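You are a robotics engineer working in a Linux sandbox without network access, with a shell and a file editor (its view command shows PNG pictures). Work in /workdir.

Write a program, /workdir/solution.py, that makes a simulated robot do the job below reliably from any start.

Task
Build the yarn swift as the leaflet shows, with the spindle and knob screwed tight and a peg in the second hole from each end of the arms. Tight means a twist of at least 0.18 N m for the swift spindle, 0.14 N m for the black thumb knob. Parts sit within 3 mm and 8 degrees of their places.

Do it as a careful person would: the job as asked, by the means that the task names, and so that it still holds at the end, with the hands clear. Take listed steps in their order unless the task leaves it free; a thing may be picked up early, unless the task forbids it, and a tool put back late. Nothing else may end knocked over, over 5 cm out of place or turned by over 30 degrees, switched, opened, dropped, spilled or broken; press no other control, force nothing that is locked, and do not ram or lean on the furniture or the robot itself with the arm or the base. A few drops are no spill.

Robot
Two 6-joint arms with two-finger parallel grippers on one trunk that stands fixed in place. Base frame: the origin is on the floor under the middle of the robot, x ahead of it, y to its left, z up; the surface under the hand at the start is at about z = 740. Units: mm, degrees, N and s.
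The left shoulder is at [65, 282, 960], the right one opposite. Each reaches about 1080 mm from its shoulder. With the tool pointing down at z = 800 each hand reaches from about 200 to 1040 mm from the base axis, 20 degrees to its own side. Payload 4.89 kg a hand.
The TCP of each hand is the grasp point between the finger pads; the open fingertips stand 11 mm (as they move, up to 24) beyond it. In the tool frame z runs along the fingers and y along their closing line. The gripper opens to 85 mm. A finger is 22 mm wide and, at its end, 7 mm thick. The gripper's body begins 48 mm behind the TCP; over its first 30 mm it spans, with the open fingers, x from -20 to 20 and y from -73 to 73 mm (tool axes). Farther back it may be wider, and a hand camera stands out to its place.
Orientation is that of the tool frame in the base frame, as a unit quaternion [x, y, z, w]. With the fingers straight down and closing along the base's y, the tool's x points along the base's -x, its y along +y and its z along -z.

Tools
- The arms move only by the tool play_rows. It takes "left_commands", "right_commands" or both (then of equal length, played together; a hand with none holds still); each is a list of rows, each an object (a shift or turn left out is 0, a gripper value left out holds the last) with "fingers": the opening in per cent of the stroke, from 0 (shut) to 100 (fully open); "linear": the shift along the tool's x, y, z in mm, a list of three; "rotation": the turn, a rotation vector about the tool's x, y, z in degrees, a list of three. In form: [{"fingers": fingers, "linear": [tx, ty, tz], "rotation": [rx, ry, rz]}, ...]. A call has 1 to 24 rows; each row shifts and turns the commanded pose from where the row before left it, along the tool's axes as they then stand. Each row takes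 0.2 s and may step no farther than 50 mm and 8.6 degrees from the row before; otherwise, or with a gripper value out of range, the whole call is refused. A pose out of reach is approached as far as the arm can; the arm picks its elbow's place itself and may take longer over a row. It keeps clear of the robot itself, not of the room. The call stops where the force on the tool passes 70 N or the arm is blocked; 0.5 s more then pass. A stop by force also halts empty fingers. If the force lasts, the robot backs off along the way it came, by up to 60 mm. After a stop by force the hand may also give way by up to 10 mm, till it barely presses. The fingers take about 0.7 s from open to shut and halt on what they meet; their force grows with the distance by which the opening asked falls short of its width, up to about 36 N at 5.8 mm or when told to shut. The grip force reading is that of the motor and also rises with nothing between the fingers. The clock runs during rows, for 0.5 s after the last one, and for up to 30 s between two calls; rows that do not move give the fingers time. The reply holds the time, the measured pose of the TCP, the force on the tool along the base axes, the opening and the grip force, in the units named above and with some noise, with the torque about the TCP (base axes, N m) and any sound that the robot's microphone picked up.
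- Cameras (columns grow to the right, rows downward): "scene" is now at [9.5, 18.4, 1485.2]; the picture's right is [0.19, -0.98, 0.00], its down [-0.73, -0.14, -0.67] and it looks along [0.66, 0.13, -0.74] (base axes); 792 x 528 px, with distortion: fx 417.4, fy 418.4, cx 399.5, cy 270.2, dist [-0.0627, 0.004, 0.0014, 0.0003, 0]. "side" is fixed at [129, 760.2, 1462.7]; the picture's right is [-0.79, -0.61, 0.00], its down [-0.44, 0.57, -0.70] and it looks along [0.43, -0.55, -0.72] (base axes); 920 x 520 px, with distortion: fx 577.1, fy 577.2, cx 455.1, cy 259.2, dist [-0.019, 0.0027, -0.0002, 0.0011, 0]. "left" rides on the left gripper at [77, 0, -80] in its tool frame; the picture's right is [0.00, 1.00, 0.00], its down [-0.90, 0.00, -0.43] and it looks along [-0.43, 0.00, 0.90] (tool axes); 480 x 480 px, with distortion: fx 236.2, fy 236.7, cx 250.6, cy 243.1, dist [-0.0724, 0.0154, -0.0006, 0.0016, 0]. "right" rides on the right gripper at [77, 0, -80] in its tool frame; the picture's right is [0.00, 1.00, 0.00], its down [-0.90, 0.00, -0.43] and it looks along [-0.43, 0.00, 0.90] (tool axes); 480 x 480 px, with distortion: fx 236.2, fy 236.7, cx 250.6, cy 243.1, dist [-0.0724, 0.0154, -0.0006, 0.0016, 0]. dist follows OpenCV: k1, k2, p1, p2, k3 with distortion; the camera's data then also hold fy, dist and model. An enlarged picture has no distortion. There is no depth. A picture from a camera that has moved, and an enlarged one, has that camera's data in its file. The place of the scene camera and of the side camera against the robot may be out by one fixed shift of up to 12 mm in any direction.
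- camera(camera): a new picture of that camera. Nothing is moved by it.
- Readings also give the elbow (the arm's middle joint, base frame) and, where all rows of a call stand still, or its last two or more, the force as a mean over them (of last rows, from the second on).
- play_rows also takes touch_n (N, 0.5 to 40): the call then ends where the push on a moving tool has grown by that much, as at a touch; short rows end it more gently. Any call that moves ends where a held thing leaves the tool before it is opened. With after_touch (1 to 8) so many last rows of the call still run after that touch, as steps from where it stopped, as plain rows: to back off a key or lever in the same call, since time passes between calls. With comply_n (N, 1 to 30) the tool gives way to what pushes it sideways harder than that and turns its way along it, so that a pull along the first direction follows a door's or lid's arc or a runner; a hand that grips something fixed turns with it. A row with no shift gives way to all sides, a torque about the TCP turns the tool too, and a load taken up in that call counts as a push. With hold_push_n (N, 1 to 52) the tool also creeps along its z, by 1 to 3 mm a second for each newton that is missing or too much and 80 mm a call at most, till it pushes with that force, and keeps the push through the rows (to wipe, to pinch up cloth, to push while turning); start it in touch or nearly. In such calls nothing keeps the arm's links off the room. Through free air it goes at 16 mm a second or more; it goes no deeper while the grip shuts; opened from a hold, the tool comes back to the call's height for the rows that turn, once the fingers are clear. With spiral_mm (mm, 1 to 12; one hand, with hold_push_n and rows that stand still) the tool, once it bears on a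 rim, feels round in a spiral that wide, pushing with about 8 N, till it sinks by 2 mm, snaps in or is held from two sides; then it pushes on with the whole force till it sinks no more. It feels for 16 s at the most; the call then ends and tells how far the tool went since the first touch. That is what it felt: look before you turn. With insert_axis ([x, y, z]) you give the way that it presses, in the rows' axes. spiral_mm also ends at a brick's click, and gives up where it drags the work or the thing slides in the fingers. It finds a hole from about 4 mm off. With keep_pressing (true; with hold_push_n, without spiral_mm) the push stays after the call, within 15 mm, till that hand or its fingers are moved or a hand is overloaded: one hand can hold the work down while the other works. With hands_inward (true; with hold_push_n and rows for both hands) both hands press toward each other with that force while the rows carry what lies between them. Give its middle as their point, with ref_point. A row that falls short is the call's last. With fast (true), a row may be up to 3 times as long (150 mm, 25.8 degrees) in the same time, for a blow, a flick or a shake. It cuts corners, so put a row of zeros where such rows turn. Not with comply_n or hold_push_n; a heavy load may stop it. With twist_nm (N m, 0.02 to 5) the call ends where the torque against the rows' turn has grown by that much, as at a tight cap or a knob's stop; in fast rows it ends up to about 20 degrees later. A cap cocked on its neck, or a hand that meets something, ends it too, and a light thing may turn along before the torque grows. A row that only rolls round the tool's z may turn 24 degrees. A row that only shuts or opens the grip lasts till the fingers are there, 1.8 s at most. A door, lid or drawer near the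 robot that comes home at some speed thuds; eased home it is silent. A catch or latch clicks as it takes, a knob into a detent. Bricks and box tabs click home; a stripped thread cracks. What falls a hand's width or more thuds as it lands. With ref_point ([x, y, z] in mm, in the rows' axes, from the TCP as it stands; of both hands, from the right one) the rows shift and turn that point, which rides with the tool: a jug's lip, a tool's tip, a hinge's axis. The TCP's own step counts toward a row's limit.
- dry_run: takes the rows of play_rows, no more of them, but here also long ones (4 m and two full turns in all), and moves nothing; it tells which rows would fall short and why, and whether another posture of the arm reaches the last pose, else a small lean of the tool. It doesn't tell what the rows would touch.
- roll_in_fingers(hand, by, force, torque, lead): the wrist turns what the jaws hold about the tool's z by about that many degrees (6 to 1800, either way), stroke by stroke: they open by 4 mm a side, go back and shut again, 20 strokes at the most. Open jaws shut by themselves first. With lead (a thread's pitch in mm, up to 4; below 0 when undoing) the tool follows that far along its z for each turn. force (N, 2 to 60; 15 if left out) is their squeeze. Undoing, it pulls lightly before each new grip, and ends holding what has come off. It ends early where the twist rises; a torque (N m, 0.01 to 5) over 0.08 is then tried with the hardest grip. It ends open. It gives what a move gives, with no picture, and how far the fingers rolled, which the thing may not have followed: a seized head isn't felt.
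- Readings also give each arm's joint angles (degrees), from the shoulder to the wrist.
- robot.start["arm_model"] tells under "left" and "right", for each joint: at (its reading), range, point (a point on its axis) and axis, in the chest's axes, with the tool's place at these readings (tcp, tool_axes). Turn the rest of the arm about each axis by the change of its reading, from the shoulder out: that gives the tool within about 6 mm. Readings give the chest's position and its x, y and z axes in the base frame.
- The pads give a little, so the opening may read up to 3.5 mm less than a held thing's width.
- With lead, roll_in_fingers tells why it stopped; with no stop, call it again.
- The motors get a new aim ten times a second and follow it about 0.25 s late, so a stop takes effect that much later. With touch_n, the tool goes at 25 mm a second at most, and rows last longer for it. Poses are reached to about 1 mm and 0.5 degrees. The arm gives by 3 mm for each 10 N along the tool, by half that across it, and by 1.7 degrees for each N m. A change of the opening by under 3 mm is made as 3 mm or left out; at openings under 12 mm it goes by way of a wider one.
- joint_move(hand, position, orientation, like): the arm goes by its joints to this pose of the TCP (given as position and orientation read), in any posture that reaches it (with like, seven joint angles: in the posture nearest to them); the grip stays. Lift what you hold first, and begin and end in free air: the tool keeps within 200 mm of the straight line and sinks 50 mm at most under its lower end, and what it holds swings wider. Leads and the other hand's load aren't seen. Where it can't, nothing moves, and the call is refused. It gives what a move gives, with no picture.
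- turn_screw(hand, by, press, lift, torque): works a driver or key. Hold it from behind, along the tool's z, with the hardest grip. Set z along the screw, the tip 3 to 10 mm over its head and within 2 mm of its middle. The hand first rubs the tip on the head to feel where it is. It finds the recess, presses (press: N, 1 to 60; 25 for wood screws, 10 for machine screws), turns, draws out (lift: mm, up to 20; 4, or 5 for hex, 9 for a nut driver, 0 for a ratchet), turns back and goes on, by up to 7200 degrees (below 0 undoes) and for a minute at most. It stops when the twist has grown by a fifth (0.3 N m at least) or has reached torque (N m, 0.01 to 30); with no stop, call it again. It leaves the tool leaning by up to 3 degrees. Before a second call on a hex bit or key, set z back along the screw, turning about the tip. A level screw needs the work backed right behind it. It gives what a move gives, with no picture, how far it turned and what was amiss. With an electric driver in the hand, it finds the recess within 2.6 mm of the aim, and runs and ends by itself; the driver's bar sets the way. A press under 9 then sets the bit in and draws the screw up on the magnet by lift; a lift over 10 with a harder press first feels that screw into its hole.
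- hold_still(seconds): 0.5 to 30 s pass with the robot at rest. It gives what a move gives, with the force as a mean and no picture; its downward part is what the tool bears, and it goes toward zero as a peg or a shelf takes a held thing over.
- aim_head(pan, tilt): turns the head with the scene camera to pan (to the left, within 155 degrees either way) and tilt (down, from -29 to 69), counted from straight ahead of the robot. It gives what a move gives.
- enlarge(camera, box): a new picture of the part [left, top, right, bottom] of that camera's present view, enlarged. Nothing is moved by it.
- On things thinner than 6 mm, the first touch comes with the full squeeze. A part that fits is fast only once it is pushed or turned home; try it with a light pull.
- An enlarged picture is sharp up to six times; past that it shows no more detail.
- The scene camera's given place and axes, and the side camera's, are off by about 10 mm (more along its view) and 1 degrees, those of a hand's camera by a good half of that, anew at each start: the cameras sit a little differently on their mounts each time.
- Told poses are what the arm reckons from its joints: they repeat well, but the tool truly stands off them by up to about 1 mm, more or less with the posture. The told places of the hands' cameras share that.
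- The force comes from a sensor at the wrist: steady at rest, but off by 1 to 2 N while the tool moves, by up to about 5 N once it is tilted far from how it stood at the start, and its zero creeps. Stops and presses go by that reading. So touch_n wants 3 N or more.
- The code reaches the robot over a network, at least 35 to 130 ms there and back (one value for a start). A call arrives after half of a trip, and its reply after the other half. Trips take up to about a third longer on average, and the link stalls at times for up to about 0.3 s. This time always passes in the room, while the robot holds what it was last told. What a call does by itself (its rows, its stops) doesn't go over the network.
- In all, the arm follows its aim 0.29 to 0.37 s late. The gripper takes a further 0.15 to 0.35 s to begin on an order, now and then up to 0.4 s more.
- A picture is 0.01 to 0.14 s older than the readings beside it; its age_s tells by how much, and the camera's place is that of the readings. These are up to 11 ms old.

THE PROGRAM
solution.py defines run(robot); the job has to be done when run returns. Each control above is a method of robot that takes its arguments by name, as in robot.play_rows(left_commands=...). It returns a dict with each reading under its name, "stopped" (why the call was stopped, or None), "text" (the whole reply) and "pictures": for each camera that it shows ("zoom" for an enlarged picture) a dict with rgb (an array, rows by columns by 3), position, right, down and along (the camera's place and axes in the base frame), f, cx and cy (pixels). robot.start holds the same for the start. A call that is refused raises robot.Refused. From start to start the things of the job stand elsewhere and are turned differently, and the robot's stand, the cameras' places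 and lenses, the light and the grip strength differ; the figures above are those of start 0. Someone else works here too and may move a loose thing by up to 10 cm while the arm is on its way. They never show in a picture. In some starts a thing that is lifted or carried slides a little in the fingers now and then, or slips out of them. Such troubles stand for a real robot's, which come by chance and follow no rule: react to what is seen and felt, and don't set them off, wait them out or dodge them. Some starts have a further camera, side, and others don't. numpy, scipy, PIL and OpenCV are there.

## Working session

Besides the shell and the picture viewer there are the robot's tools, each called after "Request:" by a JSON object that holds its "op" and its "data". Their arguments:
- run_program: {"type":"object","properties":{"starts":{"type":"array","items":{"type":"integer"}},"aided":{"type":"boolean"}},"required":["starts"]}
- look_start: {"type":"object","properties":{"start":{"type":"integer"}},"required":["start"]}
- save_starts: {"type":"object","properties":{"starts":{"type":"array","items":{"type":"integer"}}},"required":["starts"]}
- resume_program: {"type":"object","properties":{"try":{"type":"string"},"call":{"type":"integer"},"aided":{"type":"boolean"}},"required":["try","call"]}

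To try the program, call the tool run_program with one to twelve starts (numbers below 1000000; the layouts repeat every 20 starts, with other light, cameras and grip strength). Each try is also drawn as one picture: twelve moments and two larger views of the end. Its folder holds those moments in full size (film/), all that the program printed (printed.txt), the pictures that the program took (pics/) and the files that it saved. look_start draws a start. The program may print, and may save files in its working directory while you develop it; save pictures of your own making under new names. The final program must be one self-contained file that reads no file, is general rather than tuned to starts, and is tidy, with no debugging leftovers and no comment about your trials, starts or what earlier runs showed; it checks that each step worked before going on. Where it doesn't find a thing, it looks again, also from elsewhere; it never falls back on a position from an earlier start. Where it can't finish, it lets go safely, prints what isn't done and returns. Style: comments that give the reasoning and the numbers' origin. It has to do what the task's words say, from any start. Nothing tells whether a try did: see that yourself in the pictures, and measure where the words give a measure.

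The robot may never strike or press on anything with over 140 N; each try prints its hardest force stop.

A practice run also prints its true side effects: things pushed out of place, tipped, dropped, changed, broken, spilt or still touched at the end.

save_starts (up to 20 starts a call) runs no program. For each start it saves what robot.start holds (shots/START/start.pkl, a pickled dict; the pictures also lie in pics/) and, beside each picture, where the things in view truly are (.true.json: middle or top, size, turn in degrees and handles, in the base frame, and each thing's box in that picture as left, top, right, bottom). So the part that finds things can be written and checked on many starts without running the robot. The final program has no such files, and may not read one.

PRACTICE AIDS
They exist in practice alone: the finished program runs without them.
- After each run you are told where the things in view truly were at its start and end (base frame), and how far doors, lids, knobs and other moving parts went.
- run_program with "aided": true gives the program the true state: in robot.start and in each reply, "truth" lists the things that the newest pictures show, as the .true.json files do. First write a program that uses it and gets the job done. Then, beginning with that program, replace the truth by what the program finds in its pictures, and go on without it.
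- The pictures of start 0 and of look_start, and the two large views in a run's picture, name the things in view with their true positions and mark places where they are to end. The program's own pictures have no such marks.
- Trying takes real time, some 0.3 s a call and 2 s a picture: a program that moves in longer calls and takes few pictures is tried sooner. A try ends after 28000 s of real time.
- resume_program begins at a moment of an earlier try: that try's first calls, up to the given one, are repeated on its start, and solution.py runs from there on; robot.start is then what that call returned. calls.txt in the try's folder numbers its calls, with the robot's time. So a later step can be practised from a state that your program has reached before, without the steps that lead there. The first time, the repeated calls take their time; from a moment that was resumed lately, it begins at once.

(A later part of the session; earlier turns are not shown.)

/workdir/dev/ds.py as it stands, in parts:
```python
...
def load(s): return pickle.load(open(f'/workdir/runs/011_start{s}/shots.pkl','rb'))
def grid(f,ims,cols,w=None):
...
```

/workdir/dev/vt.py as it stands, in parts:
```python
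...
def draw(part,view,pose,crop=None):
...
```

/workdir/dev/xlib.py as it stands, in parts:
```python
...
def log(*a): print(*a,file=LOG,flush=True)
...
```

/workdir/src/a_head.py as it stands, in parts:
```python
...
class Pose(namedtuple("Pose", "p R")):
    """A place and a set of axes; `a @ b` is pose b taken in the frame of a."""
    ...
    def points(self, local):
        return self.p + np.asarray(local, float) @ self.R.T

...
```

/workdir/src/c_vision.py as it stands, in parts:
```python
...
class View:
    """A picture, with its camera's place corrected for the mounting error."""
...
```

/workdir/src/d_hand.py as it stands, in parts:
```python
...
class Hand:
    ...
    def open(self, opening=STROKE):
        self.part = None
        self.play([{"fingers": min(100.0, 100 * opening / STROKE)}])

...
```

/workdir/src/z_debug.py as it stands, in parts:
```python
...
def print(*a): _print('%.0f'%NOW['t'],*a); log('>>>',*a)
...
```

```bash
cd /workdir; cat $(ls -d runs/* | tail -1)/log.txt
```

```text
1008.7  [483.3 -90.9 911.5] F [ 0.1  0.8 -0.9] T [-0.12, 0.04, 0.0] w 14.7
   T notche [579, -9, 752] y134 t0 | brass  [579, -9, 833] y57 t0 | pale a [579, -10, 820] y-51 t0 | dark a [579, -9, 820] y39 t0 | yarn p [498, 89, 866] y-101 t0 | yarn p [482, -91, 884] y-105 t1 | yarn p [679, 72, 866] y-102 t0 | yarn p [547, -412, 800] y-99 t0
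1010.7  [483.3 -91.1 908.5] F [ 0.   1.  -1.1] T [-0.15, 0.01, 0.0] w 14.7
1012.2 down [483.5 -91.2 907.5] F [-0.1  0.5 -1.5] T [-0.07, 0.0, 0.0] w 14.7
   T notche [579, -9, 752] y134 t0 | brass  [579, -9, 833] y57 t0 | pale a [579, -10, 820] y-51 t0 | dark a [579, -9, 820] y39 t0 | yarn p [498, 89, 866] y-101 t0 | yarn p [482, -91, 880] y-105 t1 | yarn p [678, 72, 866] y-102 t0 | yarn p [547, -412, 800] y-99 t0
1013.8 down [483.2 -90.9 906.5] F [-0.3  0.5 -0.5] T [-0.11, 0.03, 0.01] w 14.7
1015.3 down [483.3 -91.2 905.8] F [-0.5  0.7 -0.6] T [-0.14, -0.02, 0.0] w 14.7
   T notche [579, -9, 752] y134 t0 | brass  [579, -10, 834] y57 t1 | pale a [579, -10, 820] y-51 t0 | dark a [579, -9, 820] y39 t1 | yarn p [497, 89, 866] y-101 t0 | yarn p [482, -91, 879] y-105 t1 | yarn p [678, 72, 868] y-102 t1 | yarn p [547, -412, 800] y-99 t0
1016.8 down [483.4 -91.2 904.9] F [-0.1  0.7 -0.9] T [-0.15, 0.05, 0.0] w 14.7
1018.3 down [483.1 -90.9 904. ] F [-0.2  0.8 -0.7] T [-0.15, 0.01, 0.01] w 14.7
   T notche [579, -9, 752] y134 t0 | brass  [579, -10, 834] y57 t2 | pale a [579, -10, 820] y-51 t0 | dark a [579, -9, 820] y39 t2 | yarn p [498, 89, 866] y-101 t0 | yarn p [482, -91, 877] y-105 t1 | yarn p [677, 71, 870] y-102 t2 | yarn p [547, -412, 800] y-99 t0
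1019.9 down [483.3 -91.3 903.1] F [-0.4  0.5 -0.4] T [-0.12, -0.01, 0.01] w 14.7
1021.4 down [483.9 -91.3 901.7] F [-1.4  0.2 -0.1] T [-0.28, 0.06, 0.0] w 14.7
   T notche [579, -9, 752] y134 t0 | brass  [579, -10, 834] y57 t3 | pale a [579, -9, 820] y-50 t0 | dark a [579, -9, 821] y40 t3 | yarn p [497, 89, 866] y-101 t0 | yarn p [483, -91, 875] y-105 t1 | yarn p [676, 71, 873] y-102 t3 | yarn p [547, -412, 800] y-99 t0
1022.9 down [483.9 -91.5 901.1] F [-1.   0.8 -0.1] T [-0.24, -0.01, 0.02] w 14.7
1024.4 down [483.4 -91.8 900. ] F [-0.7  0.8 -0.1] T [-0.25, 0.04, 0.01] w 14.7
   T notche [579, -9, 752] y134 t0 | brass  [579, -10, 834] y57 t3 | pale a [579, -9, 820] y-50 t2 | dark a [579, -9, 821] y40 t3 | yarn p [496, 88, 866] y-101 t2 | yarn p [482, -92, 873] y-105 t1 | yarn p [675, 71, 874] y-102 t3 | yarn p [547, -412, 800] y-99 t0
    1026.0 heard: thud
1026.0 down [483.2 -91.2 898.5] F [-0.3  0.6 -1.8] T [-0.09, -0.03, 0.0] w 14.7
1027.5 down [483.1 -91.  897.6] F [ 0.1  1.1 -1.4] T [-0.17, 0.02, 0.0] w 14.7
   T notche [578, -9, 752] y134 t0 | brass  [579, -9, 833] y55 t0 | pale a [579, -9, 820] y-52 t0 | dark a [579, -9, 820] y39 t0 | yarn p [442, 101, 749] y21 t89 | yarn p [482, -91, 870] y-104 t2 | yarn p [702, 22, 749] y-49 t89 | yarn p [547, -412, 800] y-99 t0
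1029.0 up [483.2 -91.2 898.4] F [ 0.1  1.6 -1.6] T [-0.23, 0.03, -0.01] w 14.7
1030.5 up [483.1 -91.  899.5] F [ 0.3  1.2 -1.7] T [-0.17, 0.06, -0.01] w 14.7
   T notche [578, -9, 752] y134 t0 | brass  [579, -9, 833] y55 t0 | pale a [579, -9, 820] y-52 t0 | dark a [579, -9, 820] y39 t0 | yarn p [442, 101, 749] y21 t89 | yarn p [482, -91, 872] y-104 t2 | yarn p [702, 22, 749] y-49 t89 | yarn p [547, -412, 800] y-99 t0
1032.1 up [483.1 -91.2 900.4] F [ 0.1  1.5 -2.2] T [-0.21, 0.03, -0.01] w 14.7
1033.6 up [483.3 -91.  901.5] F [ 0.4  1.5 -2. ] T [-0.22, 0.05, -0.01] w 14.7
   T notche [578, -9, 752] y134 t0 | brass  [579, -9, 833] y55 t0 | pale a [579, -9, 820] y-52 t0 | dark a [579, -9, 820] y39 t0 | yarn p [442, 101, 749] y21 t89 | yarn p [482, -91, 874] y-104 t2 | yarn p [702, 22, 749] y-49 t89 | yarn p [547, -412, 800] y-99 t0
1035.1 up [483.1 -91.1 902.5] F [ 0.3  1.2 -2.1] T [-0.17, 0.05, 0.0] w 14.7
1036.6 up [483.2 -91.  903.4] F [ 0.3  0.9 -1.8] T [-0.13, 0.05, 0.0] w 14.7
   T notche [578, -9, 752] y134 t0 | brass  [579, -9, 833] y55 t0 | pale a [579, -9, 820] y-52 t0 | dark a [579, -9, 820] y39 t0 | yarn p [442, 101, 749] y21 t89 | yarn p [482, -91, 876] y-104 t2 | yarn p [702, 22, 749] y-49 t89 | yarn p [547, -412, 800] y-99 t0
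1038.3 up [483.3 -91.  904.4] F [ 0.2  0.8 -2.1] T [-0.12, 0.04, 0.0] w 14.7
1039.8 up [483.2 -91.  905.2] F [ 0.3  0.6 -1.6] T [-0.09, 0.07, -0.02] w 14.7
   T notche [578, -9, 752] y134 t0 | brass  [579, -9, 833] y55 t0 | pale a [579, -9, 820] y-52 t0 | dark a [579, -9, 820] y39 t0 | yarn p [442, 101, 749] y21 t89 | yarn p [482, -91, 878] y-105 t2 | yarn p [702, 22, 749] y-49 t89 | yarn p [547, -412, 800] y-99 t0
1041.3 up [483.2 -91.2 906.2] F [ 0.5  0.8 -1.7] T [-0.12, 0.08, -0.02] w 14.7
1042.8 up [483.3 -90.9 907.2] F [ 0.4  0.9 -2.1] T [-0.13, 0.08, -0.02] w 14.7
   T notche [578, -9, 752] y134 t0 | brass  [579, -9, 833] y55 t0 | pale a [579, -9, 820] y-52 t0 | dark a [579, -9, 820] y39 t0 | yarn p [442, 101, 749] y21 t89 | yarn p [482, -91, 880] y-105 t2 | yarn p [702, 22, 749] y-49 t89 | yarn p [547, -412, 800] y-99 t0
1044.4 up [483.3 -91.1 908.1] F [ 0.4  1.2 -2. ] T [-0.17, 0.08, -0.01] w 14.7
1045.9 up [483.1 -91.1 909.3] F [ 0.4  1.3 -1.6] T [-0.17, 0.07, 0.0] w 14.7
   T notche [578, -9, 752] y134 t0 | brass  [579, -9, 833] y55 t0 | pale a [579, -9, 820] y-52 t0 | dark a [579, -9, 820] y39 t0 | yarn p [442, 101, 749] y21 t89 | yarn p [482, -91, 882] y-105 t2 | yarn p [702, 22, 749] y-49 t89 | yarn p [547, -412, 800] y-99 t0
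1047.4 up [484.2 -91.  910.3] F [ 0.2  0.9 -1.7] T [-0.13, 0.04, 0.0] w 14.7
1049.0 up [484.2 -91.  911.3] F [-0.2  1.3 -2.5] T [-0.19, -0.01, 0.0] w 14.7
   T notche [578, -9, 752] y134 t0 | brass  [579, -9, 833] y55 t0 | pale a [579, -9, 820] y-52 t0 | dark a [579, -9, 820] y39 t0 | yarn p [442, 101, 749] y21 t89 | yarn p [483, -91, 884] y-105 t2 | yarn p [702, 22, 749] y-49 t89 | yarn p [547, -412, 800] y-99 t0
1050.5 up [484.3 -91.  912. ] F [ 0.4  1.1 -2. ] T [-0.16, 0.08, -0.01] w 14.7
1052.0 up [484.1 -91.2 913.4] F [ 0.4  0.9 -2.2] T [-0.14, 0.08, -0.01] w 14.7
   T notche [578, -9, 752] y134 t0 | brass  [579, -9, 833] y55 t0 | pale a [579, -9, 820] y-52 t0 | dark a [579, -9, 820] y39 t0 | yarn p [442, 101, 749] y21 t89 | yarn p [483, -91, 886] y-105 t2 | yarn p [702, 22, 749] y-49 t89 | yarn p [547, -412, 800] y-99 t0
```

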